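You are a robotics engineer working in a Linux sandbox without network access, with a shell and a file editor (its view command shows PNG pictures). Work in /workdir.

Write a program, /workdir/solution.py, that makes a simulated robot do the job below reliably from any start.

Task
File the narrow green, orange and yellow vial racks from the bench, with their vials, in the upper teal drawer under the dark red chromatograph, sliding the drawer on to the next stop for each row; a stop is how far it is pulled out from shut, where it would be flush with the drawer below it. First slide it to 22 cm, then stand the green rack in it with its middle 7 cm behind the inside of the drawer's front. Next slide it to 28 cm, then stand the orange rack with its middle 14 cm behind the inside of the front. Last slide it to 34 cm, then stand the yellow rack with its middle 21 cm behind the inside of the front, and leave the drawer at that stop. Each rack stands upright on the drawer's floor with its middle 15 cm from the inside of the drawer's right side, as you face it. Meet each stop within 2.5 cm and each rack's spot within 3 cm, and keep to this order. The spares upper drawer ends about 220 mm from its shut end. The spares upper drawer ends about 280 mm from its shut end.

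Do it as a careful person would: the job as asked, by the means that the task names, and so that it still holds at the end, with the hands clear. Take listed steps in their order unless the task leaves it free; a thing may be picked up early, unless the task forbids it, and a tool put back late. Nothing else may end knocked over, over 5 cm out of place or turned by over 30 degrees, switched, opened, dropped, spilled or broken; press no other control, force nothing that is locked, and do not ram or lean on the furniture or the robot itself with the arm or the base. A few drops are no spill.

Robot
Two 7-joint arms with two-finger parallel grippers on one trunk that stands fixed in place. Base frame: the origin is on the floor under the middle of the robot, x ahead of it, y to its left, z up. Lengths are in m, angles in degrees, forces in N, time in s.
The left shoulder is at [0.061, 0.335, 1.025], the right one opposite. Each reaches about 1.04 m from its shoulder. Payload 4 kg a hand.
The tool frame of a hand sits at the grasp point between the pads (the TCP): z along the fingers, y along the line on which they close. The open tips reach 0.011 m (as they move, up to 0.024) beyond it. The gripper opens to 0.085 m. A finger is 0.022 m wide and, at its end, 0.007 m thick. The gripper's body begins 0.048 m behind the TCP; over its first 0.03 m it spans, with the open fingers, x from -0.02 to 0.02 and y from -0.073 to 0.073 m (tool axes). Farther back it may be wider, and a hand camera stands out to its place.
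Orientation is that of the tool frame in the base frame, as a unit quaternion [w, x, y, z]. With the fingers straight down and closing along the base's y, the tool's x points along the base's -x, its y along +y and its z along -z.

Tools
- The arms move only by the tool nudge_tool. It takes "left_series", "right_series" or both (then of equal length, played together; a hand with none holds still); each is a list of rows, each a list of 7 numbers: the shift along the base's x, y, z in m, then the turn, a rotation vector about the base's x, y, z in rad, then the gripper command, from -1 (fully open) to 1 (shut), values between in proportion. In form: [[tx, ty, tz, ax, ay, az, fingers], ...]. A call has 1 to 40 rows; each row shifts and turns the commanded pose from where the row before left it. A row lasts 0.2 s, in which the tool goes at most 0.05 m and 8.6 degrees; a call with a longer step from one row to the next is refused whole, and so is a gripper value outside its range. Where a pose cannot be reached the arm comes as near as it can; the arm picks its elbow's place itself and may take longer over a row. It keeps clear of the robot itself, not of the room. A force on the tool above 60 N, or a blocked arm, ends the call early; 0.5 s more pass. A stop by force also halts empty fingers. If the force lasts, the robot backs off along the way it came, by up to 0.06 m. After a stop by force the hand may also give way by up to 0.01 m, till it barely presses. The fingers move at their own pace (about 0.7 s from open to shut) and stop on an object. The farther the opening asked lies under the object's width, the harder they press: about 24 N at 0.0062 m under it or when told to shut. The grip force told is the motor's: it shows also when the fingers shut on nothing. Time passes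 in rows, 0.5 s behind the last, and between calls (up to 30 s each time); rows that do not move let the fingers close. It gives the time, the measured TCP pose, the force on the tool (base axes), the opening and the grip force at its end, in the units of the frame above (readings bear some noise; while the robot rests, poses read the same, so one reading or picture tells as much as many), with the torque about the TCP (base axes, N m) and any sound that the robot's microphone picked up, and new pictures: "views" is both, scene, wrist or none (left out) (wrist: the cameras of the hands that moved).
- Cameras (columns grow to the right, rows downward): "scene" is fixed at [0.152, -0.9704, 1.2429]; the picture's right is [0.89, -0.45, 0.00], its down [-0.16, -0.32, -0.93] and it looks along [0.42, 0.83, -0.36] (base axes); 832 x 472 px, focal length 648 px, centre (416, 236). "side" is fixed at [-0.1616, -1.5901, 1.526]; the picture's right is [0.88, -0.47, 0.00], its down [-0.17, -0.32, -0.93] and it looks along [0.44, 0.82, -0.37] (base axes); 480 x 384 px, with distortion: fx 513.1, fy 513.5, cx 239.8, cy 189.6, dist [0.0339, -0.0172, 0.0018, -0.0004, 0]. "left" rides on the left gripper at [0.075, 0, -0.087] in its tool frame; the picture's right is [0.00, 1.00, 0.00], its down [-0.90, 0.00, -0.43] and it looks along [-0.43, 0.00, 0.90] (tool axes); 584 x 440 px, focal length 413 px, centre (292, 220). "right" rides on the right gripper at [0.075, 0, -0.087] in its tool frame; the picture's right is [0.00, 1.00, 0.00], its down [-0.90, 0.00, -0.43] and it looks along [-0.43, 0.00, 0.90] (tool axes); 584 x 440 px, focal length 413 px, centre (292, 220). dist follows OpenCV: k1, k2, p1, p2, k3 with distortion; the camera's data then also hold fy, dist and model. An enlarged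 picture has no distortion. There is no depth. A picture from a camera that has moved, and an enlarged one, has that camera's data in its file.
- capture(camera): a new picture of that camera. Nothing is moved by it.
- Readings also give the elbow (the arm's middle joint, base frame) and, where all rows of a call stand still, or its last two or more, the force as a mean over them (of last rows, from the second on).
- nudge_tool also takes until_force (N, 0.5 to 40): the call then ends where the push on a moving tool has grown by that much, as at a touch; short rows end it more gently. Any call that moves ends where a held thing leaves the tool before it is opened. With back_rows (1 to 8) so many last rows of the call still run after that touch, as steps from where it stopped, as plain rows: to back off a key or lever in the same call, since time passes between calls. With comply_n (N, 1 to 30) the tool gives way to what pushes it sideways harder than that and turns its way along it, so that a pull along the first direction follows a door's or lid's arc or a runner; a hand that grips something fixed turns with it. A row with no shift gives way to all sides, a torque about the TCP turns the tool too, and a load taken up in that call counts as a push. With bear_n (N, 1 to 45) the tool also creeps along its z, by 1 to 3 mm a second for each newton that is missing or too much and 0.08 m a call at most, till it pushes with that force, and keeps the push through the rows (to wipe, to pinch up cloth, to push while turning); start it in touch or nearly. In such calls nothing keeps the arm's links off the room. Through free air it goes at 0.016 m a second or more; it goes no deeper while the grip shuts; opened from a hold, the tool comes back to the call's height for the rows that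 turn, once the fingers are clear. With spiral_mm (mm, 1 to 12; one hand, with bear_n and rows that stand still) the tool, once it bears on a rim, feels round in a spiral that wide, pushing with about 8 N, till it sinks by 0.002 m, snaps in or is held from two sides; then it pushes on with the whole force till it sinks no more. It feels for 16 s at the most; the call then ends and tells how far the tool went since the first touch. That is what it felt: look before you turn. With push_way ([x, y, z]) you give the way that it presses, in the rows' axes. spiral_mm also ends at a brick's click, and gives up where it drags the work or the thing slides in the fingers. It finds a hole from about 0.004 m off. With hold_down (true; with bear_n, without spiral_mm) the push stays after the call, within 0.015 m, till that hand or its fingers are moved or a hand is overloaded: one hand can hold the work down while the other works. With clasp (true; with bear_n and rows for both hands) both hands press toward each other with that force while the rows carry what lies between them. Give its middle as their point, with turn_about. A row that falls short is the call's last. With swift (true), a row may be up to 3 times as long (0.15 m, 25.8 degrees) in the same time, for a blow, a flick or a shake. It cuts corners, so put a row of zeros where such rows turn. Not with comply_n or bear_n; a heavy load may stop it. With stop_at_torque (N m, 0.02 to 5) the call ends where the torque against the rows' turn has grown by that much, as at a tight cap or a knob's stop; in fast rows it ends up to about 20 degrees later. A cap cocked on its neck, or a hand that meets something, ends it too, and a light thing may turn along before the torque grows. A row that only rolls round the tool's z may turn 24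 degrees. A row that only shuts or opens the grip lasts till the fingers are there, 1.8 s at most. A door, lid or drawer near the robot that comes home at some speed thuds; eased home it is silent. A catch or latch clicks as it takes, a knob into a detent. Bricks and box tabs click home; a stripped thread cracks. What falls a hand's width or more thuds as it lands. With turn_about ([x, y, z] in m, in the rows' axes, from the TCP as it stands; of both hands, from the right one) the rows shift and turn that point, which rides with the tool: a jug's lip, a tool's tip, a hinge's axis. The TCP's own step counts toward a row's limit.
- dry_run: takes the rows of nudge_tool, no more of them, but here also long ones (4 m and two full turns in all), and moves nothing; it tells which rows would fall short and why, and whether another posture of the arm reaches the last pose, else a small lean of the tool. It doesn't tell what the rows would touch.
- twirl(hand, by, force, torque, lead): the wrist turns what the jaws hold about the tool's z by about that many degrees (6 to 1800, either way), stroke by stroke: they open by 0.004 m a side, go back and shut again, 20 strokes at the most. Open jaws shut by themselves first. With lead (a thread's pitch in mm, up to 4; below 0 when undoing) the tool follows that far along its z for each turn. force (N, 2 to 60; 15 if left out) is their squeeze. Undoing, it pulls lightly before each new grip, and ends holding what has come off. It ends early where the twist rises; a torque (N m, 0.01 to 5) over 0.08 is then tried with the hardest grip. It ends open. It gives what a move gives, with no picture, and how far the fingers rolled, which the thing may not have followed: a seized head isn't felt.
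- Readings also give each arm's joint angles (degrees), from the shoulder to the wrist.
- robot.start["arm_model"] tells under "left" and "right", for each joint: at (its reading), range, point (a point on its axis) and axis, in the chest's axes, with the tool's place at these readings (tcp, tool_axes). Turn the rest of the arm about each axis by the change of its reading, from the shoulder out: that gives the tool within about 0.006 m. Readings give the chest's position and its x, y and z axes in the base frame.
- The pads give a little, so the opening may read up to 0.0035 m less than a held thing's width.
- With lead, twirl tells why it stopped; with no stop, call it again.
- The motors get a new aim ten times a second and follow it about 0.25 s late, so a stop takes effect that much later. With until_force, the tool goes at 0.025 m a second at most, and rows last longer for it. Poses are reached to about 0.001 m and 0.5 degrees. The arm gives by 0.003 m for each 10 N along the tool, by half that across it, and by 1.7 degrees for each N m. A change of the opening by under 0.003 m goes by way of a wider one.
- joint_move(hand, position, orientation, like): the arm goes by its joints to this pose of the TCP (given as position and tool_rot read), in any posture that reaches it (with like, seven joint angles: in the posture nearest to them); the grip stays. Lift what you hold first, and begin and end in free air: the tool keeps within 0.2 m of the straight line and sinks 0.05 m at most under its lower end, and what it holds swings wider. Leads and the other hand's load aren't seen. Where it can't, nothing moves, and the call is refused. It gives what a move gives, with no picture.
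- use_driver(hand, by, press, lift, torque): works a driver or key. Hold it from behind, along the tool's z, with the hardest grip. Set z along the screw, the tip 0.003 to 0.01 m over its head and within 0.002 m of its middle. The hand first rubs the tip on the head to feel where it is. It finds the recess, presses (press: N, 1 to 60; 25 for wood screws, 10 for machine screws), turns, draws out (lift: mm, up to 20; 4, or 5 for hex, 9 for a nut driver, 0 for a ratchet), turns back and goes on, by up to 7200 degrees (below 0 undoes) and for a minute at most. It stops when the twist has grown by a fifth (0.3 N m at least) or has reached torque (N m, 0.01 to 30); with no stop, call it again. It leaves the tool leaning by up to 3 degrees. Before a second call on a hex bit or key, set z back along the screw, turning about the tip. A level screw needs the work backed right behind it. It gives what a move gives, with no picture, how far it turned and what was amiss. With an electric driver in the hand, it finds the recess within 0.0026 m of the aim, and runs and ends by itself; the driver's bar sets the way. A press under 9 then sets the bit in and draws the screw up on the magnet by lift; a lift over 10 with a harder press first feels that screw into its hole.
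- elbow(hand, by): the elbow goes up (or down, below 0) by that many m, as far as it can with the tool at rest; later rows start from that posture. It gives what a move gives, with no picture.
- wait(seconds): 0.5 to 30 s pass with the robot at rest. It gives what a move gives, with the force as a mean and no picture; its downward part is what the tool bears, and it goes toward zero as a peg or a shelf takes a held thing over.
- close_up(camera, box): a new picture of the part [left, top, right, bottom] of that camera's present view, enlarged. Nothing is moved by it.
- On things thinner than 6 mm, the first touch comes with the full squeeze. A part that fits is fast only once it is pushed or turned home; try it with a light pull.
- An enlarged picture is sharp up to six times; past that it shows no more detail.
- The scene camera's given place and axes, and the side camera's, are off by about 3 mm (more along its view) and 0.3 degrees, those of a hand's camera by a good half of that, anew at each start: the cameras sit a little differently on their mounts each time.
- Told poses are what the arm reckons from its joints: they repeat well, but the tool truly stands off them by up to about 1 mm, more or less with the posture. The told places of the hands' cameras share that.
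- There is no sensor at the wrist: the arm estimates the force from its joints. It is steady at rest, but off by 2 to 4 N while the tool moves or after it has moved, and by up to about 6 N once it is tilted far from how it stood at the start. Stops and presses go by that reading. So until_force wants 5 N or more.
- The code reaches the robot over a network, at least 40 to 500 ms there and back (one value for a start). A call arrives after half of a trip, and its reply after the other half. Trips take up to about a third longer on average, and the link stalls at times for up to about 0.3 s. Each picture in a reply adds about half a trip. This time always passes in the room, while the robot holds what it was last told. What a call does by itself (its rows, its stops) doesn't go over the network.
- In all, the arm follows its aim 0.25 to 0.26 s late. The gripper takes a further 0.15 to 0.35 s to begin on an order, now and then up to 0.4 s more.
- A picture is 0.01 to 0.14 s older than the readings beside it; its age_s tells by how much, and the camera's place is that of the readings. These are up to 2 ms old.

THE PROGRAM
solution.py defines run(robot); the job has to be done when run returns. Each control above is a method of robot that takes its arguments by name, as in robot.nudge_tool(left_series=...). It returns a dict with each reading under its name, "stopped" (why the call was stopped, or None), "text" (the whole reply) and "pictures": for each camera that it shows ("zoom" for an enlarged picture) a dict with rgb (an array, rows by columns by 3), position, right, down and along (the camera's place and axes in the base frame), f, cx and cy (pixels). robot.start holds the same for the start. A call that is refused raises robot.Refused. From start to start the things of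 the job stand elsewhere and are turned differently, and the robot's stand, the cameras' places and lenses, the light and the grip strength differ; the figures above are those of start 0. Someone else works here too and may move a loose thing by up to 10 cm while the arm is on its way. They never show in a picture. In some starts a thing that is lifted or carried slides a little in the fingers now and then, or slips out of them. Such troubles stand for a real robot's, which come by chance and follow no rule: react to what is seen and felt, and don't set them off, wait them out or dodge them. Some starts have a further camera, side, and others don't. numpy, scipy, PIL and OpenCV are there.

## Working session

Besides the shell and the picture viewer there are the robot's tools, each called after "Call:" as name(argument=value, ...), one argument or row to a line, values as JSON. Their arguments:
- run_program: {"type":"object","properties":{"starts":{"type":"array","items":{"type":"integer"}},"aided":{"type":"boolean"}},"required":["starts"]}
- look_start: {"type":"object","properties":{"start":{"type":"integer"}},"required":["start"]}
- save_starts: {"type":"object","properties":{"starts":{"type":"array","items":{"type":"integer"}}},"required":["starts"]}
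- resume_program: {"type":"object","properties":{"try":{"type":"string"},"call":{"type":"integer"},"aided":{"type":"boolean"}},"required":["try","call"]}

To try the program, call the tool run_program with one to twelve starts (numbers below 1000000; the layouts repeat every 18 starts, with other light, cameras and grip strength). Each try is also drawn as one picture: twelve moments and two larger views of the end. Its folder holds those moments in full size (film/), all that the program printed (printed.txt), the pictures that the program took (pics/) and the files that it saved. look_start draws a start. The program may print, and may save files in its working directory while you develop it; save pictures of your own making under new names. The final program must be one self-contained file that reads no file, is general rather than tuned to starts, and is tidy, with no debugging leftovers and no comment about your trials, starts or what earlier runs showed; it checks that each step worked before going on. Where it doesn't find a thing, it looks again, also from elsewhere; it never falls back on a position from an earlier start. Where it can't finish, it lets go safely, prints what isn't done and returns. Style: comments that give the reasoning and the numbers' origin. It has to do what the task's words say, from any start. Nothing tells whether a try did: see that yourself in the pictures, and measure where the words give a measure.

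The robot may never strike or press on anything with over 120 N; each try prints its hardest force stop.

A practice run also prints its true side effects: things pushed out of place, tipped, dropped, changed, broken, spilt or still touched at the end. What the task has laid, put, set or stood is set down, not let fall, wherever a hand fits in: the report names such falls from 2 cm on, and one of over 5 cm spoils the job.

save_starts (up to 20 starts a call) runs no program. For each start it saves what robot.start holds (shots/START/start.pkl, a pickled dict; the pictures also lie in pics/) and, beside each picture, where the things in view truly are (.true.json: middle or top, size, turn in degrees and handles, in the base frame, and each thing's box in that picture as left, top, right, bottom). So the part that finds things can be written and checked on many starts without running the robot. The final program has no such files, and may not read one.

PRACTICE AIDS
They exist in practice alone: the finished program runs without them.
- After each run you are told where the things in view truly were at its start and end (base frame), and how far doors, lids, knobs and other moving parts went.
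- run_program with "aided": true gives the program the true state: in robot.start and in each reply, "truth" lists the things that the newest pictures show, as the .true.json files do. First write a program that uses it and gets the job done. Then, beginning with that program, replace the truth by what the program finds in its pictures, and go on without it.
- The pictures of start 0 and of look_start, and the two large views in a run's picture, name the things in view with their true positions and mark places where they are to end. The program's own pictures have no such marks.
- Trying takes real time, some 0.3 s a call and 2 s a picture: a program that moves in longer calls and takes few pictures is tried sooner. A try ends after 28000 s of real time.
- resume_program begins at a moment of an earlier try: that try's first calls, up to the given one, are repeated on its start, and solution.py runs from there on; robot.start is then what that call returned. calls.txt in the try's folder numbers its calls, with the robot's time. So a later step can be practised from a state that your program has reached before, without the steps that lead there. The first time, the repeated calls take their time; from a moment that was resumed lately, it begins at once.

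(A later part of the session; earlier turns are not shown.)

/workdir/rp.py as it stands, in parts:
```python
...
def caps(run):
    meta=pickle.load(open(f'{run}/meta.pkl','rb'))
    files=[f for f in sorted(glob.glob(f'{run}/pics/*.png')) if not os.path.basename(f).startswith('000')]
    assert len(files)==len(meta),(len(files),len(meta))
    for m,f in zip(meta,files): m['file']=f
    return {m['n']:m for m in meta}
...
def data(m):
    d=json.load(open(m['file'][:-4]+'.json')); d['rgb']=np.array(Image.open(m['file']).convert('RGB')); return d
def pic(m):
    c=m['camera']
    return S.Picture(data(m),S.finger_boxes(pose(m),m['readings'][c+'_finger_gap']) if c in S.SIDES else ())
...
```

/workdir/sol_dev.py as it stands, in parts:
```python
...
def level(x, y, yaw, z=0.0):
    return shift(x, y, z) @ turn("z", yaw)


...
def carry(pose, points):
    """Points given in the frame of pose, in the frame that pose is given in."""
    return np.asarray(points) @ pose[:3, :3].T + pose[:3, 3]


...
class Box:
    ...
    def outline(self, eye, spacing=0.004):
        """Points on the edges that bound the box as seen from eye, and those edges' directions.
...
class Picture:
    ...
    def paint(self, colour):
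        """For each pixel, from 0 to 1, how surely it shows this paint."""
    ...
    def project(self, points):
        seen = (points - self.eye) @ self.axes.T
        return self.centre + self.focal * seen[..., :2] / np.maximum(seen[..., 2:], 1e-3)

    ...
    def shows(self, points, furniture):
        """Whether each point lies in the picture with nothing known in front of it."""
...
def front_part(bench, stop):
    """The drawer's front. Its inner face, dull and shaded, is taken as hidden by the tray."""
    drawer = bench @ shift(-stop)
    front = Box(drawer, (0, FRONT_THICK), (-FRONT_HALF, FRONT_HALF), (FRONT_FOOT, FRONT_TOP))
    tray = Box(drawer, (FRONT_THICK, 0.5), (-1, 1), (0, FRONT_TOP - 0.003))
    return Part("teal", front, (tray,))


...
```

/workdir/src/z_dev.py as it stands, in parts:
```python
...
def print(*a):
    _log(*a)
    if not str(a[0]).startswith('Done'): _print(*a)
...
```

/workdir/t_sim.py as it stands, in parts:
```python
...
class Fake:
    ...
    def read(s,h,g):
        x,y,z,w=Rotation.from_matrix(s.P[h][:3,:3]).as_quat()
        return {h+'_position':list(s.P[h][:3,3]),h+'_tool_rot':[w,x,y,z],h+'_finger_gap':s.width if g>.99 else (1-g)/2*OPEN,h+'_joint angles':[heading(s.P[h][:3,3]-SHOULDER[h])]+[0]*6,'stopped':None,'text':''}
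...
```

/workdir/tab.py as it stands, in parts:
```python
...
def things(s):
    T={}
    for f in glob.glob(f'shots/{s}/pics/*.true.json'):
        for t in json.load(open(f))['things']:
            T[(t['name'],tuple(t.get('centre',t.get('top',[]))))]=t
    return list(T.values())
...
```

Call:
run_program(
  starts=[36,37,38,39,40,41,42,43,44,45,46,47],
  aided=true,
)

```text
start 36: the program ran to its end; ended at 260 s after 161 calls; force stops 0; side effects: none; picture: runs/010_start36/film.png
truly, at the start (base frame, m): spares upper drawer middle [0.76, -0.061, 0.734], slid to 0.08 (shut 0.0, open 0.36); vial rack middle [0.732, -0.215, 0.885], turned 0.0 degrees; vial rack middle [0.73, -0.34, 0.885], turned -90.0 degrees; vial rack middle [0.73, -0.48, 0.885], turned -90.0 degrees; autosampler vial middle [0.719, -0.436, 0.896], turned -180.0 degrees; autosampler vial middle [0.741, -0.502, 0.896], turned -180.0 degrees; autosampler vial middle [0.741, -0.436, 0.896], turned -180.0 degrees; autosampler vial middle [0.719, -0.384, 0.896], turned -180.0 degrees; autosampler vial middle [0.719, -0.362, 0.896], turned -180.0 degrees; autosampler vial middle [0.741, -0.34, 0.896], turned -180.0 degrees; flame chromatograph power switch middle [0.675, -0.081, 0.944], turned to 20.0 degrees (shut 0.0, open 20.0); autosampler vial middle [0.71, -0.226, 0.896], turned -90.0 degrees; autosampler vial middle [0.732, -0.226, 0.896], turned -90.0 degrees; flame chromatograph oven door middle [0.697, 0.193, 1.106], turned to 0.0 degrees (shut 0.0, open 105.0); documents upper drawer key middle [0.644, -0.845, 0.806], turned to -0.0 degrees (shut 0.0, open 90.0); autosampler vial middle [0.776, -0.204, 0.896], turned -90.0 degrees
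truly, at the end (base frame, m): spares upper drawer middle [0.499, -0.061, 0.734], slid to 0.3408 (shut 0.0, open 0.36); vial rack middle [0.413, -0.255, 0.718], turned 90.0 degrees; spares upper drawer top [0.569, -0.061, 0.708], turned -90.0 degrees; vial rack middle [0.485, -0.256, 0.718], turned -90.0 degrees; vial rack middle [0.556, -0.256, 0.718], turned -90.0 degrees
truly, parts that move: spares upper drawer slides from 0 (shut) to 360 (open) mm: 80 at the start, 80 to 340.8 on the way, 340.8 at the end; flame chromatograph power switch turns from 0 (shut) to 20 (open) degrees: 20 at the start, 20 to 20 on the way, 20 at the end; flame chromatograph oven door turns from 0 (shut) to 105 (open) degrees: 0 at the start, 0 to 0 on the way, 0 at the end; documents upper drawer key turns from 0 (shut) to 90 (open) degrees: -0 at the start, -0 to -0 on the way, -0 at the end; spares lower drawer slides from 0 (shut) to 360 (open) mm: 0 at the start, 0 to 0 on the way, 0 at the end
The drawer stands 7.9 cm out.
cpu 7

start 37: the program ran to its end; ended at 294 s after 164 calls; force stops 0; side effects: none; picture: runs/010_start37/film.png
truly, at the start (base frame, m): spares upper drawer middle [0.81, 0.289, 0.734], slid to 0.08 (shut 0.0, open 0.36); vial rack middle [0.772, 0.126, 0.885], turned 0.0 degrees; vial rack middle [0.78, 0.01, 0.885], turned -90.0 degrees; vial rack middle [0.78, -0.13, 0.885], turned -90.0 degrees; flame chromatograph oven door middle [0.747, 0.542, 1.106], turned to 0.0 degrees (shut 0.0, open 105.0); flame chromatograph power switch middle [0.725, 0.269, 0.944], turned to 20.0 degrees (shut 0.0, open 20.0); flame chromatograph flame key middle [0.727, 0.291, 1.187], slid to -0.0 (shut 0.0, open 0.002); autosampler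 vial middle [0.769, -0.012, 0.896], turned 180.0 degrees; autosampler vial middle [0.769, -0.034, 0.896], turned 180.0 degrees; autosampler vial middle [0.75, 0.115, 0.896], turned -90.0 degrees; autosampler vial middle [0.769, -0.086, 0.896], turned 180.0 degrees; flame chromatograph cool key middle [0.727, 0.247, 1.187], slid to -0.0 (shut 0.0, open 0.002); autosampler vial middle [0.791, 0.01, 0.896], turned 180.0 degrees; autosampler vial middle [0.772, 0.115, 0.896], turned -90.0 degrees; autosampler vial middle [0.791, -0.086, 0.896], turned 180.0 degrees; autosampler vial middle [0.769, -0.174, 0.896], turned 180.0 degrees
truly, at the end (base frame, m): spares upper drawer middle [0.555, 0.289, 0.734], slid to 0.3354 (shut 0.0, open 0.36); vial rack middle [0.468, 0.093, 0.718], turned 90.0 degrees; spares upper drawer top [0.625, 0.289, 0.708], turned -90.0 degrees; vial rack middle [0.54, 0.095, 0.718], turned 90.0 degrees; vial rack middle [0.611, 0.095, 0.718], turned -91.0 degrees; flame chromatograph oven door middle [0.747, 0.542, 1.106], turned to 0.0 degrees (shut 0.0, open 105.0)
truly, parts that move: spares upper drawer slides from 0 (shut) to 360 (open) mm: 80 at the start, 80 to 335.4 on the way, 335.4 at the end; flame chromatograph oven door turns from 0 (shut) to 105 (open) degrees: 0 at the start, 0 to 0 on the way, 0 at the end; flame chromatograph power switch turns from 0 (shut) to 20 (open) degrees: 20 at the start, 20 to 20 on the way, 20 at the end; flame chromatograph flame key slides from 0 (shut) to 2 (open) mm: -0 at the start, -0 to -0 on the way, -0 at the end; flame chromatograph cool key slides from 0 (shut) to 2 (open) mm: -0 at the start, -0 to -0 on the way, -0 at the end; documents upper drawer key turns from 0 (shut) to 90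 (open) degrees: -0 at the start, -0 to -0 on the way, -0 at the end
The drawer stands 8.2 cm out.
Setback: the right hand did not get through: stopped in row 8 (right hand): the held thing left the tool; the commanded pose is now the measured one.
cpu 6

start 38: the program ran to its end; ended at 335 s after 200 calls; force stops 0; side effects: none; picture: runs/010_start38/film.png
truly, at the start (base frame, m): spares upper drawer middle [0.86, 0.339, 0.734], slid to 0.08 (shut 0.0, open 0.36); vial rack middle [0.806, 0.226, 0.885], turned 0.0 degrees; vial rack middle [0.83, 0.06, 0.885], turned -90.0 degrees; vial rack middle [0.83, -0.08, 0.885], turned -90.0 degrees; flame chromatograph flame key middle [0.777, 0.341, 1.187], slid to -0.0 (shut 0.0, open 0.002); flame chromatograph power switch middle [0.775, 0.319, 0.944], turned to 20.0 degrees (shut 0.0, open 20.0); flame chromatograph start key middle [0.777, 0.341, 1.217], slid to -0.0 (shut 0.0, open 0.002); flame chromatograph cool key middle [0.777, 0.297, 1.187], slid to -0.0 (shut 0.0, open 0.002); flame chromatograph stop key middle [0.777, 0.297, 1.217], slid to -0.0 (shut 0.0, open 0.002); flame chromatograph oven door middle [0.797, 0.592, 1.106], turned to 0.0 degrees (shut 0.0, open 105.0); autosampler vial middle [0.784, 0.216, 0.896], turned -90.0 degrees; autosampler vial middle [0.806, 0.216, 0.896], turned -90.0 degrees
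truly, at the end (base frame, m): spares upper drawer middle [0.599, 0.339, 0.734], slid to 0.3408 (shut 0.0, open 0.36); vial rack middle [0.516, 0.148, 0.718], turned 91.0 degrees; spares upper drawer top [0.669, 0.339, 0.708], turned -90.0 degrees; vial rack middle [0.588, 0.151, 0.718], turned 90.0 degrees; vial rack middle [0.654, 0.151, 0.718], turned -90.0 degrees
truly, parts that move: spares upper drawer slides from 0 (shut) to 360 (open) mm: 80 at the start, 80 to 340.8 on the way, 340.8 at the end; flame chromatograph flame key slides from 0 (shut) to 2 (open) mm: -0 at the start, -0 to -0 on the way, -0 at the end; flame chromatograph power switch turns from 0 (shut) to 20 (open) degrees: 20 at the start, 20 to 20 on the way, 20 at the end; flame chromatograph start key slides from 0 (shut) to 2 (open) mm: -0 at the start, -0 to -0 on the way, -0 at the end; flame chromatograph cool key slides from 0 (shut) to 2 (open) mm: -0 at the start, -0 to -0 on the way, -0 at the end; flame chromatograph stop key slides from 0 (shut) to 2 (open) mm: -0 at the start, -0 to -0 on the way, -0 at the end; flame chromatograph oven door turns from 0 (shut) to 105 (open) degrees: 0 at the start, 0 to 0 on the way, 0 at the end; documents upper drawer key turns from 0 (shut) to 90 (open) degrees: -0 at the start, -0 to -0 on the way, -0 at the end
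The drawer stands 8.5 cm out.
Setback: the orange rack slipped out of the fingers.
cpu 10

start 39: the program ran to its end; ended at 253 s after 160 calls; force stops 0; side effects: none; picture: runs/010_start39/film.png
truly, at the start (base frame, m): spares upper drawer middle [0.81, 0.289, 0.734], slid to 0.08 (shut 0.0, open 0.36); vial rack middle [0.775, 0.162, 0.885], turned 0.0 degrees; spares upper drawer top [0.88, 0.289, 0.708], turned -90.0 degrees; vial rack middle [0.78, 0.01, 0.885], turned -90.0 degrees; vial rack middle [0.78, -0.13, 0.885], turned -90.0 degrees; flame chromatograph oven door middle [0.747, 0.543, 1.106], turned to 0.0 degrees (shut 0.0, open 105.0); autosampler vial middle [0.769, -0.034, 0.896], turned -180.0 degrees; autosampler vial middle [0.769, -0.012, 0.896], turned -180.0 degrees; flame chromatograph power switch middle [0.725, 0.269, 0.944], turned to 20.0 degrees (shut 0.0, open 20.0); autosampler vial middle [0.791, -0.13, 0.896], turned -180.0 degrees; autosampler vial middle [0.791, 0.01, 0.896], turned -180.0 degrees; autosampler vial middle [0.753, 0.151, 0.896], turned -90.0 degrees; autosampler vial middle [0.775, 0.151, 0.896], turned -90.0 degrees; flame chromatograph start key middle [0.727, 0.291, 1.217], slid to -0.0 (shut 0.0, open 0.002); flame chromatograph stop key middle [0.727, 0.247, 1.217], slid to -0.0 (shut 0.0, open 0.002)
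truly, at the end (base frame, m): spares upper drawer middle [0.55, 0.289, 0.734], slid to 0.3403 (shut 0.0, open 0.36); vial rack middle [0.465, 0.095, 0.718], turned 90.0 degrees; spares upper drawer top [0.62, 0.289, 0.708], turned -90.0 degrees; vial rack middle [0.533, 0.092, 0.718], turned -90.0 degrees; vial rack middle [0.603, 0.092, 0.718], turned -90.0 degrees; flame chromatograph oven door middle [0.747, 0.543, 1.106], turned to 0.0 degrees (shut 0.0, open 105.0)
truly, parts that move: spares upper drawer slides from 0 (shut) to 360 (open) mm: 80 at the start, 80 to 340.3 on the way, 340.3 at the end; flame chromatograph oven door turns from 0 (shut) to 105 (open) degrees: 0 at the start, 0 to 0 on the way, 0 at the end; flame chromatograph power switch turns from 0 (shut) to 20 (open) degrees: 20 at the start, 20 to 20 on the way, 20 at the end; flame chromatograph start key slides from 0 (shut) to 2 (open) mm: -0 at the start, -0 to -0 on the way, -0 at the end; flame chromatograph stop key slides from 0 (shut) to 2 (open) mm: -0 at the start, -0 to -0 on the way, -0 at the end; documents upper drawer key turns from 0 (shut) to 90 (open) degrees: -0 at the start, -0 to -0 on the way, -0 at the end; spares lower drawer slides from 0 (shut) to 360 (open) mm: 0 at the start, 0 to 0 on the way, 0 at the end
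The drawer stands 8.1 cm out.
cpu 7

start 40: the program ran to its end; ended at 254 s after 162 calls; force stops 0; side effects: none; picture: runs/010_start40/film.png
truly, at the start (base frame, m): spares upper drawer middle [0.81, 0.089, 0.734], slid to 0.08 (shut 0.0, open 0.36); vial rack middle [0.774, -0.059, 0.885], turned 0.0 degrees; spares upper drawer top [0.88, 0.089, 0.708], turned -90.0 degrees; vial rack middle [0.78, -0.19, 0.885], turned -90.0 degrees; vial rack middle [0.78, -0.33, 0.885], turned -90.0 degrees; autosampler vial middle [0.769, -0.234, 0.896], turned 180.0 degrees; autosampler vial middle [0.769, -0.212, 0.896], turned 180.0 degrees; autosampler vial middle [0.769, -0.286, 0.896], turned 180.0 degrees; autosampler vial middle [0.791, -0.19, 0.896], turned 180.0 degrees; autosampler vial middle [0.791, -0.286, 0.896], turned 180.0 degrees; autosampler vial middle [0.791, -0.33, 0.896], turned 180.0 degrees; autosampler vial middle [0.752, -0.07, 0.896], turned -90.0 degrees; autosampler vial middle [0.769, -0.374, 0.896], turned 180.0 degrees; autosampler vial middle [0.791, -0.352, 0.896], turned 180.0 degrees; autosampler vial middle [0.774, -0.07, 0.896], turned -90.0 degrees; flame chromatograph power switch middle [0.725, 0.069, 0.944], turned to 20.0 degrees (shut 0.0, open 20.0)
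truly, at the end (base frame, m): spares upper drawer middle [0.556, 0.089, 0.734], slid to 0.3344 (shut 0.0, open 0.36); vial rack middle [0.472, -0.106, 0.718], turned 90.0 degrees; spares upper drawer top [0.626, 0.089, 0.708], turned -90.0 degrees; vial rack middle [0.541, -0.109, 0.718], turned -91.0 degrees; vial rack middle [0.611, -0.104, 0.718], turned -88.0 degrees
truly, parts that move: spares upper drawer slides from 0 (shut) to 360 (open) mm: 80 at the start, 79.9 to 334.4 on the way, 334.4 at the end; flame chromatograph power switch turns from 0 (shut) to 20 (open) degrees: 20 at the start, 20 to 20 on the way, 20 at the end; flame chromatograph oven door turns from 0 (shut) to 105 (open) degrees: 0 at the start, 0 to 0 on the way, 0 at the end; flame chromatograph flame key slides from 0 (shut) to 2 (open) mm: -0 at the start, -0 to -0 on the way, -0 at the end; flame chromatograph cool key slides from 0 (shut) to 2 (open) mm: -0 at the start, -0 to -0 on the way, -0 at the end; flame chromatograph start key slides from 0 (shut) to 2 (open) mm: -0 at the start, -0 to -0 on the way, -0 at the end; flame chromatograph stop key slides from 0 (shut) to 2 (open) mm: -0 at the start, -0 to -0 on the way, -0 at the end; documents upper drawer key turns from 0 (shut) to 90 (open) degrees: -0 at the start, -0 to -0 on the way, -0 at the end
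The drawer stands 8.1 cm out.
cpu 7

start 41: the program ran to its end; ended at 335 s after 169 calls; force stops 0; side effects: none; picture: runs/010_start41/film.png
truly, at the start (base frame, m): spares upper drawer middle [0.76, -0.061, 0.734], slid to 0.08 (shut 0.0, open 0.36); vial rack middle [0.722, -0.199, 0.885], turned 0.0 degrees; vial rack middle [0.73, -0.34, 0.885], turned -90.0 degrees; vial rack middle [0.73, -0.48, 0.885], turned -90.0 degrees; autosampler vial middle [0.719, -0.362, 0.896], turned 180.0 degrees; autosampler vial middle [0.719, -0.384, 0.896], turned 180.0 degrees; autosampler vial middle [0.719, -0.436, 0.896], turned 180.0 degrees; autosampler vial middle [0.741, -0.34, 0.896], turned 180.0 degrees; autosampler vial middle [0.741, -0.436, 0.896], turned 180.0 degrees; flame chromatograph power switch middle [0.675, -0.081, 0.944], turned to 20.0 degrees (shut 0.0, open 20.0); autosampler vial middle [0.7, -0.21, 0.896], turned -90.0 degrees; flame chromatograph oven door middle [0.697, 0.192, 1.106], turned to 0.0 degrees (shut 0.0, open 105.0); autosampler vial middle [0.741, -0.48, 0.896], turned 180.0 degrees; autosampler vial middle [0.722, -0.21, 0.896], turned -90.0 degrees; autosampler vial middle [0.719, -0.524, 0.896], turned 180.0 degrees; autosampler vial middle [0.741, -0.502, 0.896], turned 180.0 degrees
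truly, at the end (base frame, m): spares upper drawer middle [0.5, -0.061, 0.734], slid to 0.34 (shut 0.0, open 0.36); vial rack middle [0.418, -0.257, 0.718], turned -90.0 degrees; spares upper drawer top [0.57, -0.061, 0.708], turned -90.0 degrees; vial rack middle [0.487, -0.256, 0.718], turned -90.0 degrees; vial rack middle [0.555, -0.255, 0.718], turned -90.0 degrees
truly, parts that move: spares upper drawer slides from 0 (shut) to 360 (open) mm: 80 at the start, 79.6 to 340 on the way, 340 at the end; flame chromatograph power switch turns from 0 (shut) to 20 (open) degrees: 20 at the start, 20 to 20 on the way, 20 at the end; flame chromatograph oven door turns from 0 (shut) to 105 (open) degrees: 0 at the start, 0 to 0 on the way, 0 at the end; flame chromatograph flame key slides from 0 (shut) to 2 (open) mm: -0 at the start, -0 to -0 on the way, -0 at the end; flame chromatograph start key slides from 0 (shut) to 2 (open) mm: -0 at the start, -0 to -0 on the way, -0 at the end; flame chromatograph cool key slides from 0 (shut) to 2 (open) mm: -0 at the start, -0 to -0 on the way, -0 at the end; flame chromatograph stop key slides from 0 (shut) to 2 (open) mm: -0 at the start, -0 to -0 on the way, -0 at the end
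The drawer stands 8.0 cm out.
cpu 7

start 42: the program ran to its end; ended at 259 s after 160 calls; force stops 0; side effects: none; picture: runs/010_start42/film.png
truly, at the start (base frame, m): spares upper drawer middle [0.76, -0.061, 0.734], slid to 0.08 (shut 0.0, open 0.36); vial rack middle [0.718, -0.177, 0.885], turned 0.0 degrees; spares upper drawer top [0.83, -0.061, 0.708], turned -90.0 degrees; vial rack middle [0.73, -0.34, 0.885], turned -90.0 degrees; vial rack middle [0.73, -0.48, 0.885], turned -90.0 degrees; autosampler vial middle [0.719, -0.524, 0.896], turned -180.0 degrees; autosampler vial middle [0.719, -0.436, 0.896], turned -180.0 degrees; flame chromatograph power switch middle [0.675, -0.081, 0.944], turned to 20.0 degrees (shut 0.0, open 20.0); autosampler vial middle [0.741, -0.502, 0.896], turned -180.0 degrees; autosampler vial middle [0.741, -0.48, 0.896], turned -180.0 degrees; autosampler vial middle [0.741, -0.436, 0.896], turned -180.0 degrees; flame chromatograph oven door middle [0.697, 0.193, 1.106], turned to 0.0 degrees (shut 0.0, open 105.0); flame chromatograph flame key middle [0.677, -0.059, 1.187], slid to -0.0 (shut 0.0, open 0.002); flame chromatograph cool key middle [0.677, -0.103, 1.187], slid to -0.0 (shut 0.0, open 0.002); flame chromatograph start key middle [0.677, -0.059, 1.217], slid to -0.0 (shut 0.0, open 0.002); flame chromatograph stop key middle [0.677, -0.103, 1.217], slid to -0.0 (shut 0.0, open 0.002)
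truly, at the end (base frame, m): spares upper drawer middle [0.5, -0.061, 0.734], slid to 0.3403 (shut 0.0, open 0.36); vial rack middle [0.409, -0.251, 0.718], turned 90.0 degrees; spares upper drawer top [0.57, -0.061, 0.708], turned -90.0 degrees; vial rack middle [0.49, -0.255, 0.718], turned -90.0 degrees; vial rack middle [0.56, -0.253, 0.718], turned -90.0 degrees
truly, parts that move: spares upper drawer slides from 0 (shut) to 360 (open) mm: 80 at the start, 80 to 340.3 on the way, 340.3 at the end; flame chromatograph power switch turns from 0 (shut) to 20 (open) degrees: 20 at the start, 20 to 20 on the way, 20 at the end; flame chromatograph oven door turns from 0 (shut) to 105 (open) degrees: 0 at the start, 0 to 0 on the way, 0 at the end; flame chromatograph flame key slides from 0 (shut) to 2 (open) mm: -0 at the start, -0 to -0 on the way, -0 at the end; flame chromatograph cool key slides from 0 (shut) to 2 (open) mm: -0 at the start, -0 to -0 on the way, -0 at the end; flame chromatograph start key slides from 0 (shut) to 2 (open) mm: -0 at the start, -0 to -0 on the way, -0 at the end; flame chromatograph stop key slides from 0 (shut) to 2 (open) mm: -0 at the start, -0 to -0 on the way, -0 at the end; spares lower drawer slides from 0 (shut) to 360 (open) mm: 0 at the start, 0 to 0 on the way, 0 at the end
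The drawer stands 8.2 cm out.
cpu 7

start 43: the program ran to its end; ended at 290 s after 151 calls; force stops 0; side effects: none; picture: runs/010_start43/film.png
truly, at the start (base frame, m): spares upper drawer middle [0.81, 0.089, 0.734], slid to 0.08 (shut 0.0, open 0.36); vial rack middle [0.748, -0.044, 0.885], turned 0.0 degrees; vial rack middle [0.78, -0.19, 0.885], turned -90.0 degrees; vial rack middle [0.78, -0.33, 0.885], turned -90.0 degrees; flame chromatograph flame key middle [0.727, 0.091, 1.187], slid to -0.0 (shut 0.0, open 0.002); flame chromatograph cool key middle [0.727, 0.047, 1.187], slid to -0.0 (shut 0.0, open 0.002); flame chromatograph power switch middle [0.725, 0.069, 0.944], turned to 20.0 degrees (shut 0.0, open 20.0); flame chromatograph start key middle [0.727, 0.091, 1.217], slid to -0.0 (shut 0.0, open 0.002); flame chromatograph stop key middle [0.727, 0.047, 1.217], slid to -0.0 (shut 0.0, open 0.002); autosampler vial middle [0.769, -0.286, 0.896], turned 180.0 degrees; autosampler vial middle [0.769, -0.234, 0.896], turned 180.0 degrees; autosampler vial middle [0.769, -0.212, 0.896], turned 180.0 degrees; autosampler vial middle [0.769, -0.374, 0.896], turned 180.0 degrees; autosampler vial middle [0.791, -0.286, 0.896], turned 180.0 degrees; autosampler vial middle [0.726, -0.055, 0.896], turned -90.0 degrees; flame chromatograph oven door middle [0.747, 0.342, 1.106], turned to 0.0 degrees (shut 0.0, open 105.0)
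truly, at the end (base frame, m): spares upper drawer middle [0.554, 0.089, 0.734], slid to 0.336 (shut 0.0, open 0.36); vial rack middle [0.468, -0.109, 0.718], turned -90.0 degrees; spares upper drawer top [0.624, 0.089, 0.708], turned -90.0 degrees; vial rack middle [0.54, -0.107, 0.718], turned -90.0 degrees; vial rack middle [0.611, -0.107, 0.718], turned -91.0 degrees
truly, parts that move: spares upper drawer slides from 0 (shut) to 360 (open) mm: 80 at the start, 79.3 to 336 on the way, 336 at the end; flame chromatograph flame key slides from 0 (shut) to 2 (open) mm: -0 at the start, -0 to -0 on the way, -0 at the end; flame chromatograph cool key slides from 0 (shut) to 2 (open) mm: -0 at the start, -0 to -0 on the way, -0 at the end; flame chromatograph power switch turns from 0 (shut) to 20 (open) degrees: 20 at the start, 20 to 20 on the way, 20 at the end; flame chromatograph start key slides from 0 (shut) to 2 (open) mm: -0 at the start, -0 to -0 on the way, -0 at the end; flame chromatograph stop key slides from 0 (shut) to 2 (open) mm: -0 at the start, -0 to -0 on the way, -0 at the end; flame chromatograph oven door turns from 0 (shut) to 105 (open) degrees: 0 at the start, 0 to 0 on the way, 0 at the end; documents upper drawer key turns from 0 (shut) to 90 (open) degrees: -0 at the start, -0 to -0 on the way, -0 at the end
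The drawer stands 8.1 cm out.
cpu 5

start 44: the program ran to its end; ended at 431 s after 209 calls; force stops 0; side effects: none; picture: runs/010_start44/film.png
truly, at the start (base frame, m): spares upper drawer middle [0.91, 0.089, 0.734], slid to 0.08 (shut 0.0, open 0.36); vial rack middle [0.872, -0.043, 0.885], turned 0.0 degrees; spares upper drawer top [0.98, 0.089, 0.708], turned -90.0 degrees; vial rack middle [0.88, -0.19, 0.885], turned -90.0 degrees; vial rack middle [0.88, -0.33, 0.885], turned -90.0 degrees; flame chromatograph flame key middle [0.827, 0.091, 1.187], slid to -0.0 (shut 0.0, open 0.002); flame chromatograph start key middle [0.827, 0.091, 1.217], slid to -0.0 (shut 0.0, open 0.002); flame chromatograph cool key middle [0.827, 0.047, 1.187], slid to -0.0 (shut 0.0, open 0.002); flame chromatograph stop key middle [0.827, 0.047, 1.217], slid to -0.0 (shut 0.0, open 0.002); flame chromatograph power switch middle [0.825, 0.069, 0.944], turned to 20.0 degrees (shut 0.0, open 20.0)
truly, at the end (base frame, m): spares upper drawer middle [0.648, 0.089, 0.734], slid to 0.3415 (shut 0.0, open 0.36); vial rack middle [0.562, -0.101, 0.718], turned 90.0 degrees; spares upper drawer top [0.719, 0.089, 0.708], turned -90.0 degrees; vial rack middle [0.632, -0.104, 0.718], turned -90.0 degrees; vial rack middle [0.88, -0.33, 0.885], turned -90.0 degrees; autosampler vial middle [0.869, -0.286, 0.896], turned 180.0 degrees; autosampler vial middle [0.891, -0.286, 0.896], turned 180.0 degrees; autosampler vial middle [0.891, -0.33, 0.896], turned 180.0 degrees; autosampler vial middle [0.891, -0.352, 0.896], turned 180.0 degrees; autosampler vial middle [0.869, -0.374, 0.896], turned 180.0 degrees; autosampler vial middle [0.987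, -0.093, 0.897], turned -90.0 degrees; autosampler vial middle [0.966, -0.069, 0.897], turned -90.0 degrees; autosampler vial middle [1.031, -0.095, 0.897], turned -90.0 degrees; vial rack middle [1.0, -0.06, 0.885], turned -93.0 degrees; autosampler vial middle [1.032, -0.073, 0.897], turned -90.0 degrees; autosampler vial middle [1.012, -0.05, 0.897], turned -90.0 degrees
truly, parts that move: spares upper drawer slides from 0 (shut) to 360 (open) mm: 80 at the start, 80 to 341.5 on the way, 341.5 at the end; flame chromatograph flame key slides from 0 (shut) to 2 (open) mm: -0 at the start, -0 to -0 on the way, -0 at the end; flame chromatograph start key slides from 0 (shut) to 2 (open) mm: -0 at the start, -0 to -0 on the way, -0 at the end; flame chromatograph cool key slides from 0 (shut) to 2 (open) mm: -0 at the start, -0 to -0 on the way, -0 at the end; flame chromatograph stop key slides from 0 (shut) to 2 (open) mm: -0 at the start, -0 to -0 on the way, -0 at the end; flame chromatograph power switch turns from 0 (shut) to 20 (open) degrees: 20 at the start, 20 to 20 on the way, 20 at the end; flame chromatograph oven door turns from 0 (shut) to 105 (open) degrees: 0 at the start, 0 to 0 on the way, 0 at the end; spares lower drawer slides from 0 (shut) to 360 (open) mm: 0 at the start, 0 to 0 on the way, 0 at the end
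The drawer stands 8.2 cm out.
Setback: the yellow rack is no longer where it was seen.
Setback: the yellow rack is no longer where it was seen.
Setback: the yellow rack is no longer where it was seen.
Setback: the yellow rack is no longer where it was seen.
Setback: the yellow rack is no longer where it was seen.
Setback: the yellow rack is no longer where it was seen.
Setback: the yellow rack is no longer where it was seen.
Setback: the yellow rack is no longer where it was seen.
Setback: the yellow rack is no longer where it was seen.
Setback: the yellow rack is no longer where it was seen.
Stopped: ten goes were not enough. Not done: file the yellow rack; check it all once more; take the hands clear.
cpu 15

start 45: the program ran to its end; ended at 325 s after 161 calls; force stops 0; side effects: none; picture: runs/010_start45/film.png
truly, at the start (base frame, m): spares upper drawer middle [0.71, -0.111, 0.734], slid to 0.08 (shut 0.0, open 0.36); vial rack middle [0.684, -0.279, 0.885], turned 0.0 degrees; vial rack middle [0.68, -0.39, 0.885], turned -90.0 degrees; vial rack middle [0.68, -0.53, 0.885], turned -90.0 degrees; flame chromatograph flame key middle [0.627, -0.109, 1.187], slid to -0.0 (shut 0.0, open 0.002); flame chromatograph start key middle [0.627, -0.109, 1.217], slid to -0.0 (shut 0.0, open 0.002); flame chromatograph cool key middle [0.627, -0.153, 1.187], slid to -0.0 (shut 0.0, open 0.002); flame chromatograph stop key middle [0.627, -0.153, 1.217], slid to -0.0 (shut 0.0, open 0.002); flame chromatograph oven door middle [0.647, 0.142, 1.106], turned to 0.0 degrees (shut 0.0, open 105.0); autosampler vial middle [0.669, -0.434, 0.896], turned 180.0 degrees; autosampler vial middle [0.669, -0.486, 0.896], turned 180.0 degrees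; autosampler vial middle [0.669, -0.412, 0.896], turned 180.0 degrees; flame chromatograph power switch middle [0.625, -0.131, 0.944], turned to 20.0 degrees (shut 0.0, open 20.0); autosampler vial middle [0.691, -0.486, 0.896], turned 180.0 degrees; autosampler vial middle [0.669, -0.574, 0.896], turned 180.0 degrees; autosampler vial middle [0.691, -0.39, 0.896], turned 180.0 degrees
truly, at the end (base frame, m): spares upper drawer middle [0.446, -0.111, 0.734], slid to 0.3439 (shut 0.0, open 0.36); vial rack middle [0.364, -0.305, 0.718], turned 90.0 degrees; spares upper drawer top [0.516, -0.111, 0.708], turned -90.0 degrees; vial rack middle [0.431, -0.306, 0.718], turned -90.0 degrees; vial rack middle [0.5, -0.307, 0.718], turned -90.0 degrees
truly, parts that move: spares upper drawer slides from 0 (shut) to 360 (open) mm: 80 at the start, 80 to 344 on the way, 343.9 at the end; flame chromatograph flame key slides from 0 (shut) to 2 (open) mm: -0 at the start, -0 to -0 on the way, -0 at the end; flame chromatograph start key slides from 0 (shut) to 2 (open) mm: -0 at the start, -0 to -0 on the way, -0 at the end; flame chromatograph cool key slides from 0 (shut) to 2 (open) mm: -0 at the start, -0 to -0 on the way, -0 at the end; flame chromatograph stop key slides from 0 (shut) to 2 (open) mm: -0 at the start, -0 to -0 on the way, -0 at the end; flame chromatograph oven door turns from 0 (shut) to 105 (open) degrees: 0 at the start, 0 to 0 on the way, 0 at the end; flame chromatograph power switch turns from 0 (shut) to 20 (open) degrees: 20 at the start, 20 to 20 on the way, 20 at the end
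The drawer stands 7.7 cm out.
cpu 5

start 46: the program ran to its end; ended at 273 s after 164 calls; force stops 0; side effects: none; picture: runs/010_start46/film.png
truly, at the start (base frame, m): spares upper drawer middle [0.76, 0.139, 0.734], slid to 0.08 (shut 0.0, open 0.36); vial rack middle [0.707, -0.001, 0.885], turned 0.0 degrees; spares upper drawer top [0.83, 0.139, 0.708], turned -90.0 degrees; vial rack middle [0.73, -0.14, 0.885], turned -90.0 degrees; vial rack middle [0.73, -0.28, 0.885], turned -90.0 degrees; flame chromatograph flame key middle [0.677, 0.141, 1.187], slid to -0.0 (shut 0.0, open 0.002); flame chromatograph cool key middle [0.677, 0.097, 1.187], slid to -0.0 (shut 0.0, open 0.002); flame chromatograph start key middle [0.677, 0.141, 1.217], slid to -0.0 (shut 0.0, open 0.002); flame chromatograph stop key middle [0.677, 0.097, 1.217], slid to -0.0 (shut 0.0, open 0.002); flame chromatograph power switch middle [0.675, 0.119, 0.944], turned to 20.0 degrees (shut 0.0, open 20.0); autosampler vial middle [0.685, -0.012, 0.896], turned -90.0 degrees; flame chromatograph oven door middle [0.697, 0.392, 1.106], turned to 0.0 degrees (shut 0.0, open 105.0); autosampler vial middle [0.719, -0.162, 0.896], turned 180.0 degrees; autosampler vial middle [0.719, -0.184, 0.896], turned 180.0 degrees; autosampler vial middle [0.707, -0.012, 0.896], turned -90.0 degrees; autosampler vial middle [0.719, -0.236, 0.896], turned 180.0 degrees
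truly, at the end (base frame, m): spares upper drawer middle [0.503, 0.139, 0.734], slid to 0.3372 (shut 0.0, open 0.36); vial rack middle [0.418, -0.053, 0.718], turned -90.0 degrees; spares upper drawer top [0.573, 0.139, 0.708], turned -90.0 degrees; vial rack middle [0.49, -0.053, 0.718], turned -90.0 degrees; vial rack middle [0.557, -0.052, 0.718], turned -88.0 degrees; flame chromatograph oven door middle [0.697, 0.392, 1.106], turned to 0.0 degrees (shut 0.0, open 105.0); documents upper drawer key middle [0.644, -0.645, 0.806], turned to -0.0 degrees (shut 0.0, open 90.0)
truly, parts that move: spares upper drawer slides from 0 (shut) to 360 (open) mm: 80 at the start, 80 to 337.2 on the way, 337.2 at the end; flame chromatograph flame key slides from 0 (shut) to 2 (open) mm: -0 at the start, -0 to -0 on the way, -0 at the end; flame chromatograph cool key slides from 0 (shut) to 2 (open) mm: -0 at the start, -0 to -0 on the way, -0 at the end; flame chromatograph start key slides from 0 (shut) to 2 (open) mm: -0 at the start, -0 to -0 on the way, -0 at the end; flame chromatograph stop key slides from 0 (shut) to 2 (open) mm: -0 at the start, -0 to -0 on the way, -0 at the end; flame chromatograph power switch turns from 0 (shut) to 20 (open) degrees: 20 at the start, 20 to 20 on the way, 20 at the end; flame chromatograph oven door turns from 0 (shut) to 105 (open) degrees: 0 at the start, 0 to 0 on the way, 0 at the end; documents upper drawer key turns from 0 (shut) to 90 (open) degrees: -0 at the start, -0 to -0 on the way, -0 at the end
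The drawer stands 8.1 cm out.
cpu 7

start 47: the program ran to its end; ended at 290 s after 152 calls; force stops 0; side effects: none; picture: runs/010_start47/film.png
truly, at the start (base frame, m): spares upper drawer middle [0.71, 0.489, 0.734], slid to 0.08 (shut 0.0, open 0.36); vial rack middle [0.669, 0.313, 0.885], turned 0.0 degrees; vial rack middle [0.68, 0.21, 0.885], turned -90.0 degrees; vial rack middle [0.68, 0.07, 0.885], turned -90.0 degrees; flame chromatograph cool key middle [0.627, 0.447, 1.187], slid to -0.0 (shut 0.0, open 0.002); flame chromatograph flame key middle [0.627, 0.491, 1.187], slid to -0.0 (shut 0.0, open 0.002); autosampler vial middle [0.669, 0.026, 0.896], turned 180.0 degrees; flame chromatograph stop key middle [0.627, 0.447, 1.217], slid to -0.0 (shut 0.0, open 0.002); flame chromatograph start key middle [0.627, 0.491, 1.217], slid to -0.0 (shut 0.0, open 0.002); autosampler vial middle [0.669, 0.114, 0.896], turned 180.0 degrees; autosampler vial middle [0.691, 0.048, 0.896], turned 180.0 degrees; autosampler vial middle [0.691, 0.07, 0.896], turned 180.0 degrees; autosampler vial middle [0.691, 0.114, 0.896], turned 180.0 degrees; flame chromatograph power switch middle [0.625, 0.469, 0.944], turned to 20.0 degrees (shut 0.0, open 20.0); autosampler vial middle [0.669, 0.166, 0.896], turned 180.0 degrees; autosampler vial middle [0.669, 0.188, 0.896], turned 180.0 degrees
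truly, at the end (base frame, m): spares upper drawer middle [0.457, 0.489, 0.734], slid to 0.3335 (shut 0.0, open 0.36); vial rack middle [0.372, 0.291, 0.718], turned -91.0 degrees; spares upper drawer top [0.527, 0.489, 0.708], turned -90.0 degrees; vial rack middle [0.443, 0.293, 0.718], turned -90.0 degrees; vial rack middle [0.512, 0.292, 0.718], turned -91.0 degrees; flame chromatograph flame key middle [0.627, 0.491, 1.187], slid to -0.0 (shut 0.0, open 0.002); flame chromatograph start key middle [0.627, 0.491, 1.217], slid to -0.0 (shut 0.0, open 0.002); flame chromatograph oven door middle [0.647, 0.742, 1.106], turned to 0.0 degrees (shut 0.0, open 105.0); flame chromatograph cool key middle [0.627, 0.447, 1.187], slid to -0.0 (shut 0.0, open 0.002); flame chromatograph stop key middle [0.627, 0.447, 1.217], slid to -0.0 (shut 0.0, open 0.002); flame chromatograph power switch middle [0.625, 0.469, 0.944], turned to 20.0 degrees (shut 0.0, open 20.0); computer mouse middle [0.725, -0.69, 0.894], turned -80.0 degrees
truly, parts that move: spares upper drawer slides from 0 (shut) to 360 (open) mm: 80 at the start, 73.7 to 333.5 on the way, 333.5 at the end; flame chromatograph cool key slides from 0 (shut) to 2 (open) mm: -0 at the start, -0 to -0 on the way, -0 at the end; flame chromatograph flame key slides from 0 (shut) to 2 (open) mm: -0 at the start, -0 to -0 on the way, -0 at the end; flame chromatograph stop key slides from 0 (shut) to 2 (open) mm: -0 at the start, -0 to -0 on the way, -0 at the end; flame chromatograph start key slides from 0 (shut) to 2 (open) mm: -0 at the start, -0 to -0 on the way, -0 at the end; flame chromatograph power switch turns from 0 (shut) to 20 (open) degrees: 20 at the start, 20 to 20 on the way, 20 at the end; flame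 chromatograph oven door turns from 0 (shut) to 105 (open) degrees: 0 at the start, 0 to 0 on the way, 0 at the end; documents upper drawer key turns from 0 (shut) to 90 (open) degrees: -0 at the start, -0 to -0 on the way, -0 at the end
The drawer stands 8.0 cm out.
cpu 5
```

```bash
cd /workdir && export OPENBLAS_NUM_THREADS=1 && grep -m1 -B4 "Setback" runs/010_start44/log.txt | cut -c1-200; echo; grep -m1 -B4 -A8 "Setback" runs/010_start37/log.txt | cut -c1-190; echo; grep -m1 -B5 -A8 "Setback" runs/010_start38/log.txt | cut -c1-190; n=$(grep -m1 -B4 "Setback" runs/010_start44/log.txt | grep PIC | tail -1 | cut -d' ' -f1); python3 rp.py 010_start44:$n:yellow
```

```text
152 315.0 l 5 [0.3361, 0.6091, 1.0995] [-29, 11, 20, 85, -4, 85, 4] 0.0852 [-0.8, -1.0, 0.1] 
154 320.9 r 22 [0.8483, -0.2949, 0.9489] [11, 68, -28, 27, 66, 80, 87] 0.0852 [-0.3, 1.1, 0.8] 
155 PIC right [0.3415, ([0.562, -0.101, 0.718], 90.0, 0), ([0.632, -0.104, 0.718], -90.0, 0), ([0.88, -0.33, 0.885], -90.0, 0), ([1.0, -0.06, 0.885], -93.0, 0)]
   fit yellow [-0.003  -0.0062  0.5319 -0.6143] [0.0002 0.0001 0.1639 0.121 ] 0.56 [ 0.881  -0.3324  0.8863]
Setback: the yellow rack is no longer where it was seen.

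125 231.3 r 8 [0.7789, -0.138, 0.9053] [-9, 70, -55, 35, 24, 73, 54] 0.0739 [-1.2, -2.3, 0.0] 
126 233.6 r 2 [0.78, -0.1379, 0.9083] [-9, 70, -55, 34, 24, 73, 54] 0.0445 [-4.7, 0.0, 4.2] 
127 234.9 r 2 [0.7797, -0.1386, 0.9214] [-8, 69, -55, 33, 23, 75, 54] 0.0445 [-0.4, -2.8, -1.0] 
128 237.2 r 15 [0.7068, -0.0408, 0.9213] [-5, 65, -57, 48, 24, 68, 50] 0.0 [-1.4, -2.1, 0.4] stopped in row 8 (right hand): the held thing left the tool; the commanded pose is now the measur
Setback: the right hand did not get through: stopped in row 8 (right hand): the held thing left the tool; the commanded pose is now the measured one.
129 238.6 r 3 [0.7076, -0.0407, 0.9444] [-5, 64, -57, 46, 24, 71, 50] 0.0 [-1.0, -0.8, 0.3] 
131 242.0 r 12 [0.6452, -0.012, 1.1354] [32, 27, -14, 71, 41, 56, -58] 0.0851 [-2.1, -0.9, 0.0] 
132 PIC right [0.3354, ([0.468, 0.093, 0.718], 90.0, 0), ([0.54, 0.095, 0.718], 90.0, 0), ([0.727, -0.074, 0.885], -106.0, 0), ([0.9, 0.14, 0.885], -93.0, 0)]
   fit yellow [ 0.0015  0.0005  0.0526 -0.4298] [0.0003 0.0001 0.2389 0.2068] 0.85 [ 0.7262 -0.0757  0.8873]
   fit blue [ 0.006   0.0041 -0.0468 -0.0967] [0.0003 0.0003 0.2919 0.1048] 0.91 [0.8994 0.1381 0.8856]
134 246.0 r 11 [0.7213, -0.0844, 0.9458] [7, 58, -38, 38, 28, 80, 45] 0.06 [-0.3, -0.7, 2.1] 
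135 PIC right [0.3354, ([0.468, 0.093, 0.718], 90.0, 0), ([0.54, 0.095, 0.718], 90.0, 0), ([0.727, -0.074, 0.885], -106.0, 0), ([0.9, 0.14, 0.885], -93.0, 0)]
   fit yellow [ 0.0013  0.0002  0.0963 -0.2857] [0.0001 0.0001 0.0954 0.0411] 0.91 [ 0.7271 -0.074   0.8866]

   fit orange [-0.002  -0.0012 -0.0045  0.3983] [0.0001 0.0001 0.0958 0.0422] 0.99 [0.8    0.0614 0.8827]
106 176.4 l 2 [0.7872, 0.0791, 0.9449] [10, 64, -19, 24, 4, 78, 53] 0.0652 [0.2, 0.1, 0.6] 
107 179.0 l 7 [0.7956, 0.0662, 0.9034] [11, 67, -19, 24, 4, 75, 52] 0.0652 [-0.3, -1.2, 2.0] 
108 181.9 l 2 [0.7958, 0.0662, 0.9038] [11, 68, -19, 23, 4, 75, 52] 0.0446 [1.0, -1.1, 3.4] 
109 183.2 l 2 [0.7956, 0.0662, 0.9191] [12, 68, -19, 19, 4, 79, 52] 0.036 [0.2, -0.5, 0.7] 
Setback: the orange rack slipped out of the fingers.
110 184.9 l 2 [0.7957, 0.0663, 0.9206] [12, 68, -19, 19, 4, 79, 52] 0.0475 [0.7, -1.4, 4.4] 
111 186.2 l 3 [0.795, 0.0659, 0.9411] [13, 69, -18, 13, 4, 84, 52] 0.0475 [0.1, -1.0, 1.0] 
113 189.3 l 10 [0.6939, 0.0434, 1.1334] [45, 29, 20, 67, 13, 49, -36] 0.0853 [-0.2, -2.9, 1.3] 
114 PIC left [0.2794, ([0.577, 0.148, 0.718], 91.0, 0), ([0.777, 0.049, 0.885], -80.0, 0), ([0.83, -0.08, 0.885], -90.0, 0)]
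   fit orange [0.0001 0.0008 0.0759 0.0331] [0.0002 0.0001 0.2235 0.0883] 0.93 [0.7759 0.0506 0.8848]
   fit yellow [ 0.0018  0.0005 -0.0586 -0.0323] [0.0002 0.0002 0.2591 0.0899] 0.86 [ 0.8287 -0.0775  0.8852]
   fit blue [0.006  0.0039 0.4289 0.0985] [0.0003 0.0003 0.294  0.1064] 0.92 [0.9488 0.1913 0.8844]
116 193.2 l 9 [0.7616, 0.0672, 0.9463] [12, 56, -13, 40, 0, 67, 43] 0.0731 [0.0, -1.3, 0.7] 
```

View /workdir/pics/dbg.png

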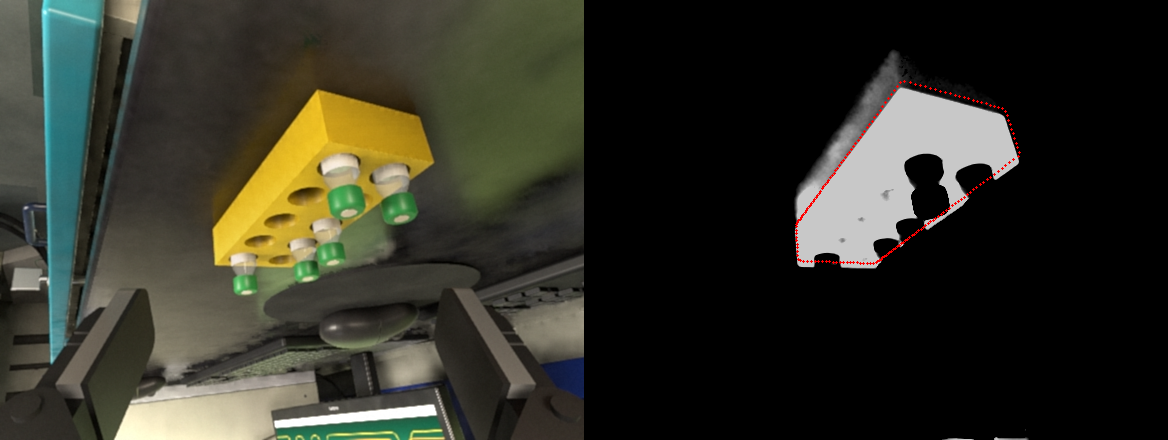

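```bash
cd /workdir && export OPENBLAS_NUM_THREADS=1 && cat > t_front.py <<'E'
import re,sys
from tab import things
import numpy as np
for run in sys.argv[1:]:
    s=int(run.split('start')[1]); dr=[t for t in things(s%18) if t['name']=='spares upper drawer' and 'handles' in t][0]
    x0=dr['handles'][0][0]+.108; L=open(run+'/log.txt').read().split('\n'); out=[]
    for a,b in zip(L,L[1:]):
        m=re.match(r'   fit teal \[(\S+)\] \[\S+\] (\S+) \[ *(\S+)',b)
        if m and 'PIC' in a:
            t=float(re.search(r'\[([\d.]+)',a).group(1)); out.append(f"{a.split()[2][0]}{t:.2f}:{1000*(float(m.group(3))-(x0-t+.009)):+.1f}({m.group(2)})")
    print(s,*out)
E
python3 t_front.py runs/010_*
```

```text
36 l0.08:-0.2(1.0) r0.22:-0.3(0.65) r0.22:-0.7(0.62) r0.28:-0.7(0.94) r0.28:-1.0(0.91) r0.34:+0.6(0.86) r0.34:+0.6(0.82)
37 r0.08:-0.3(0.95) l0.22:-0.1(0.94) l0.22:-0.5(0.96) l0.28:+3.0(0.99) l0.28:+3.1(0.99) r0.34:+0.8(0.95) r0.34:+0.7(0.98)
38 r0.08:-2.2(0.95) l0.22:-4.3(0.88) l0.22:-4.0(0.9) l0.28:-0.5(0.68) l0.28:-0.7(0.74) l0.34:-3.5(1.0) r0.34:-3.7(0.87)
39 r0.08:-0.2(0.96) l0.22:-1.0(0.82) l0.22:-0.9(0.9) l0.28:-1.7(0.95) r0.28:-0.3(0.94) r0.34:-0.1(0.99) r0.34:-0.1(1.0)
40 r0.08:+2.1(0.87) l0.22:+2.2(0.83) r0.22:+1.7(0.95) r0.27:+1.6(0.94) r0.27:+1.3(0.97) r0.33:+1.9(0.83) r0.33:+2.0(0.83)
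41 l0.08:+0.1(0.8) r0.22:+0.2(0.79) r0.22:+0.4(0.88) r0.28:+0.4(0.91) r0.28:+0.2(0.89) r0.34:-0.4(0.86) r0.34:-0.4(0.77)
42 l0.08:-0.4(0.86) r0.22:-5.1(1.0) r0.22:-4.8(1.0) r0.28:-0.4(0.91) r0.28:-0.4(0.89) r0.34:+0.1(0.86) r0.34:+0.2(0.83)
43 r0.08:+1.2(0.87) l0.22:-1.4(0.81) l0.22:-1.7(0.82) r0.28:+0.8(0.87) r0.28:+0.6(0.96) r0.34:+0.8(0.91) r0.34:+0.7(0.96)
44 r0.08:-3.5(0.97) l0.22:-3.2(0.92) r0.22:-3.7(0.94) l0.28:-3.2(0.91) r0.28:-4.1(1.0) l0.34:-2.6(0.9)
45 r0.08:-0.6(0.96) r0.22:+1.3(1.0) r0.22:+1.1(1.0) r0.29:+1.6(0.96) r0.29:+1.7(0.96) l0.34:-0.9(0.94) l0.34:-0.9(0.94)
46 r0.08:-1.0(0.96) r0.22:+1.3(0.96) l0.22:+5.0(0.79) r0.28:+0.6(0.82) r0.28:+1.4(0.86) r0.34:+1.1(0.96) r0.34:+1.5(0.96)
47 r0.08:+7.2(0.66) l0.21:+3.8(0.87) l0.21:+4.2(0.76) l0.27:+3.9(0.82) l0.27:+3.8(0.73) l0.33:+4.2(0.75) l0.33:+4.3(0.79)
```

```bash
cd /workdir && export OPENBLAS_NUM_THREADS=1 && python3 - <<'E'
import re,cv2
from rp import *
from sol_dev import *
from tab import things
ims=[]
for s,k in ((47,0),(42,1),(46,2)):
    run=f'runs/010_start{s}'; L=open(run+'/log.txt').read().split('\n')
    ns=[(int(a.split()[0]),float(re.search(r'\[([\d.]+)',a).group(1))) for a,b in zip(L,L[1:]) if 'PIC' in a and re.match(r'   fit teal \[(\S+)\] ',b)]
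    n,t=ns[k]; m=caps(run)[n]; p=pic(m); rgb=data(m)['rgb'].copy()
    dr=[x for x in things(s%18) if x['name']=='spares upper drawer' and 'handles' in x][0]; h=dr['handles'][0]
    B=level(h[0]+.108,h[1],0); part=front_part(B,t); l,_=part.box.outline(p.eye); P=carry(part.box.pose,l); sh=p.shows(P,part.blockers)
    print(s,carry(inv(B),p.eye)+[t,0,0],p.axes[2])
    mask=np.uint8(np.dstack([p.paint('teal')*200]*3))
    for (u,v),z in zip(p.project(P),sh):
        if abs(u)<2000 and abs(v)<2000: cv2.circle(mask,(int(round(u)),int(round(v))),2,(255,0,0) if z else (0,0,255),-1)
    ims.append(np.vstack([rgb,mask]))
Image.fromarray(np.hstack(ims)).resize((1314,660)).save('pics/dbg.png')
E
```

```text
47 [-0.085 -0.199  1.149] [ 0.24  -0.188 -0.952]
42 [ 0.03  -0.198  1.151] [-0.18   0.157 -0.971]
46 [-0.029 -0.198  1.149] [-0.085 -0.002 -0.996]
```

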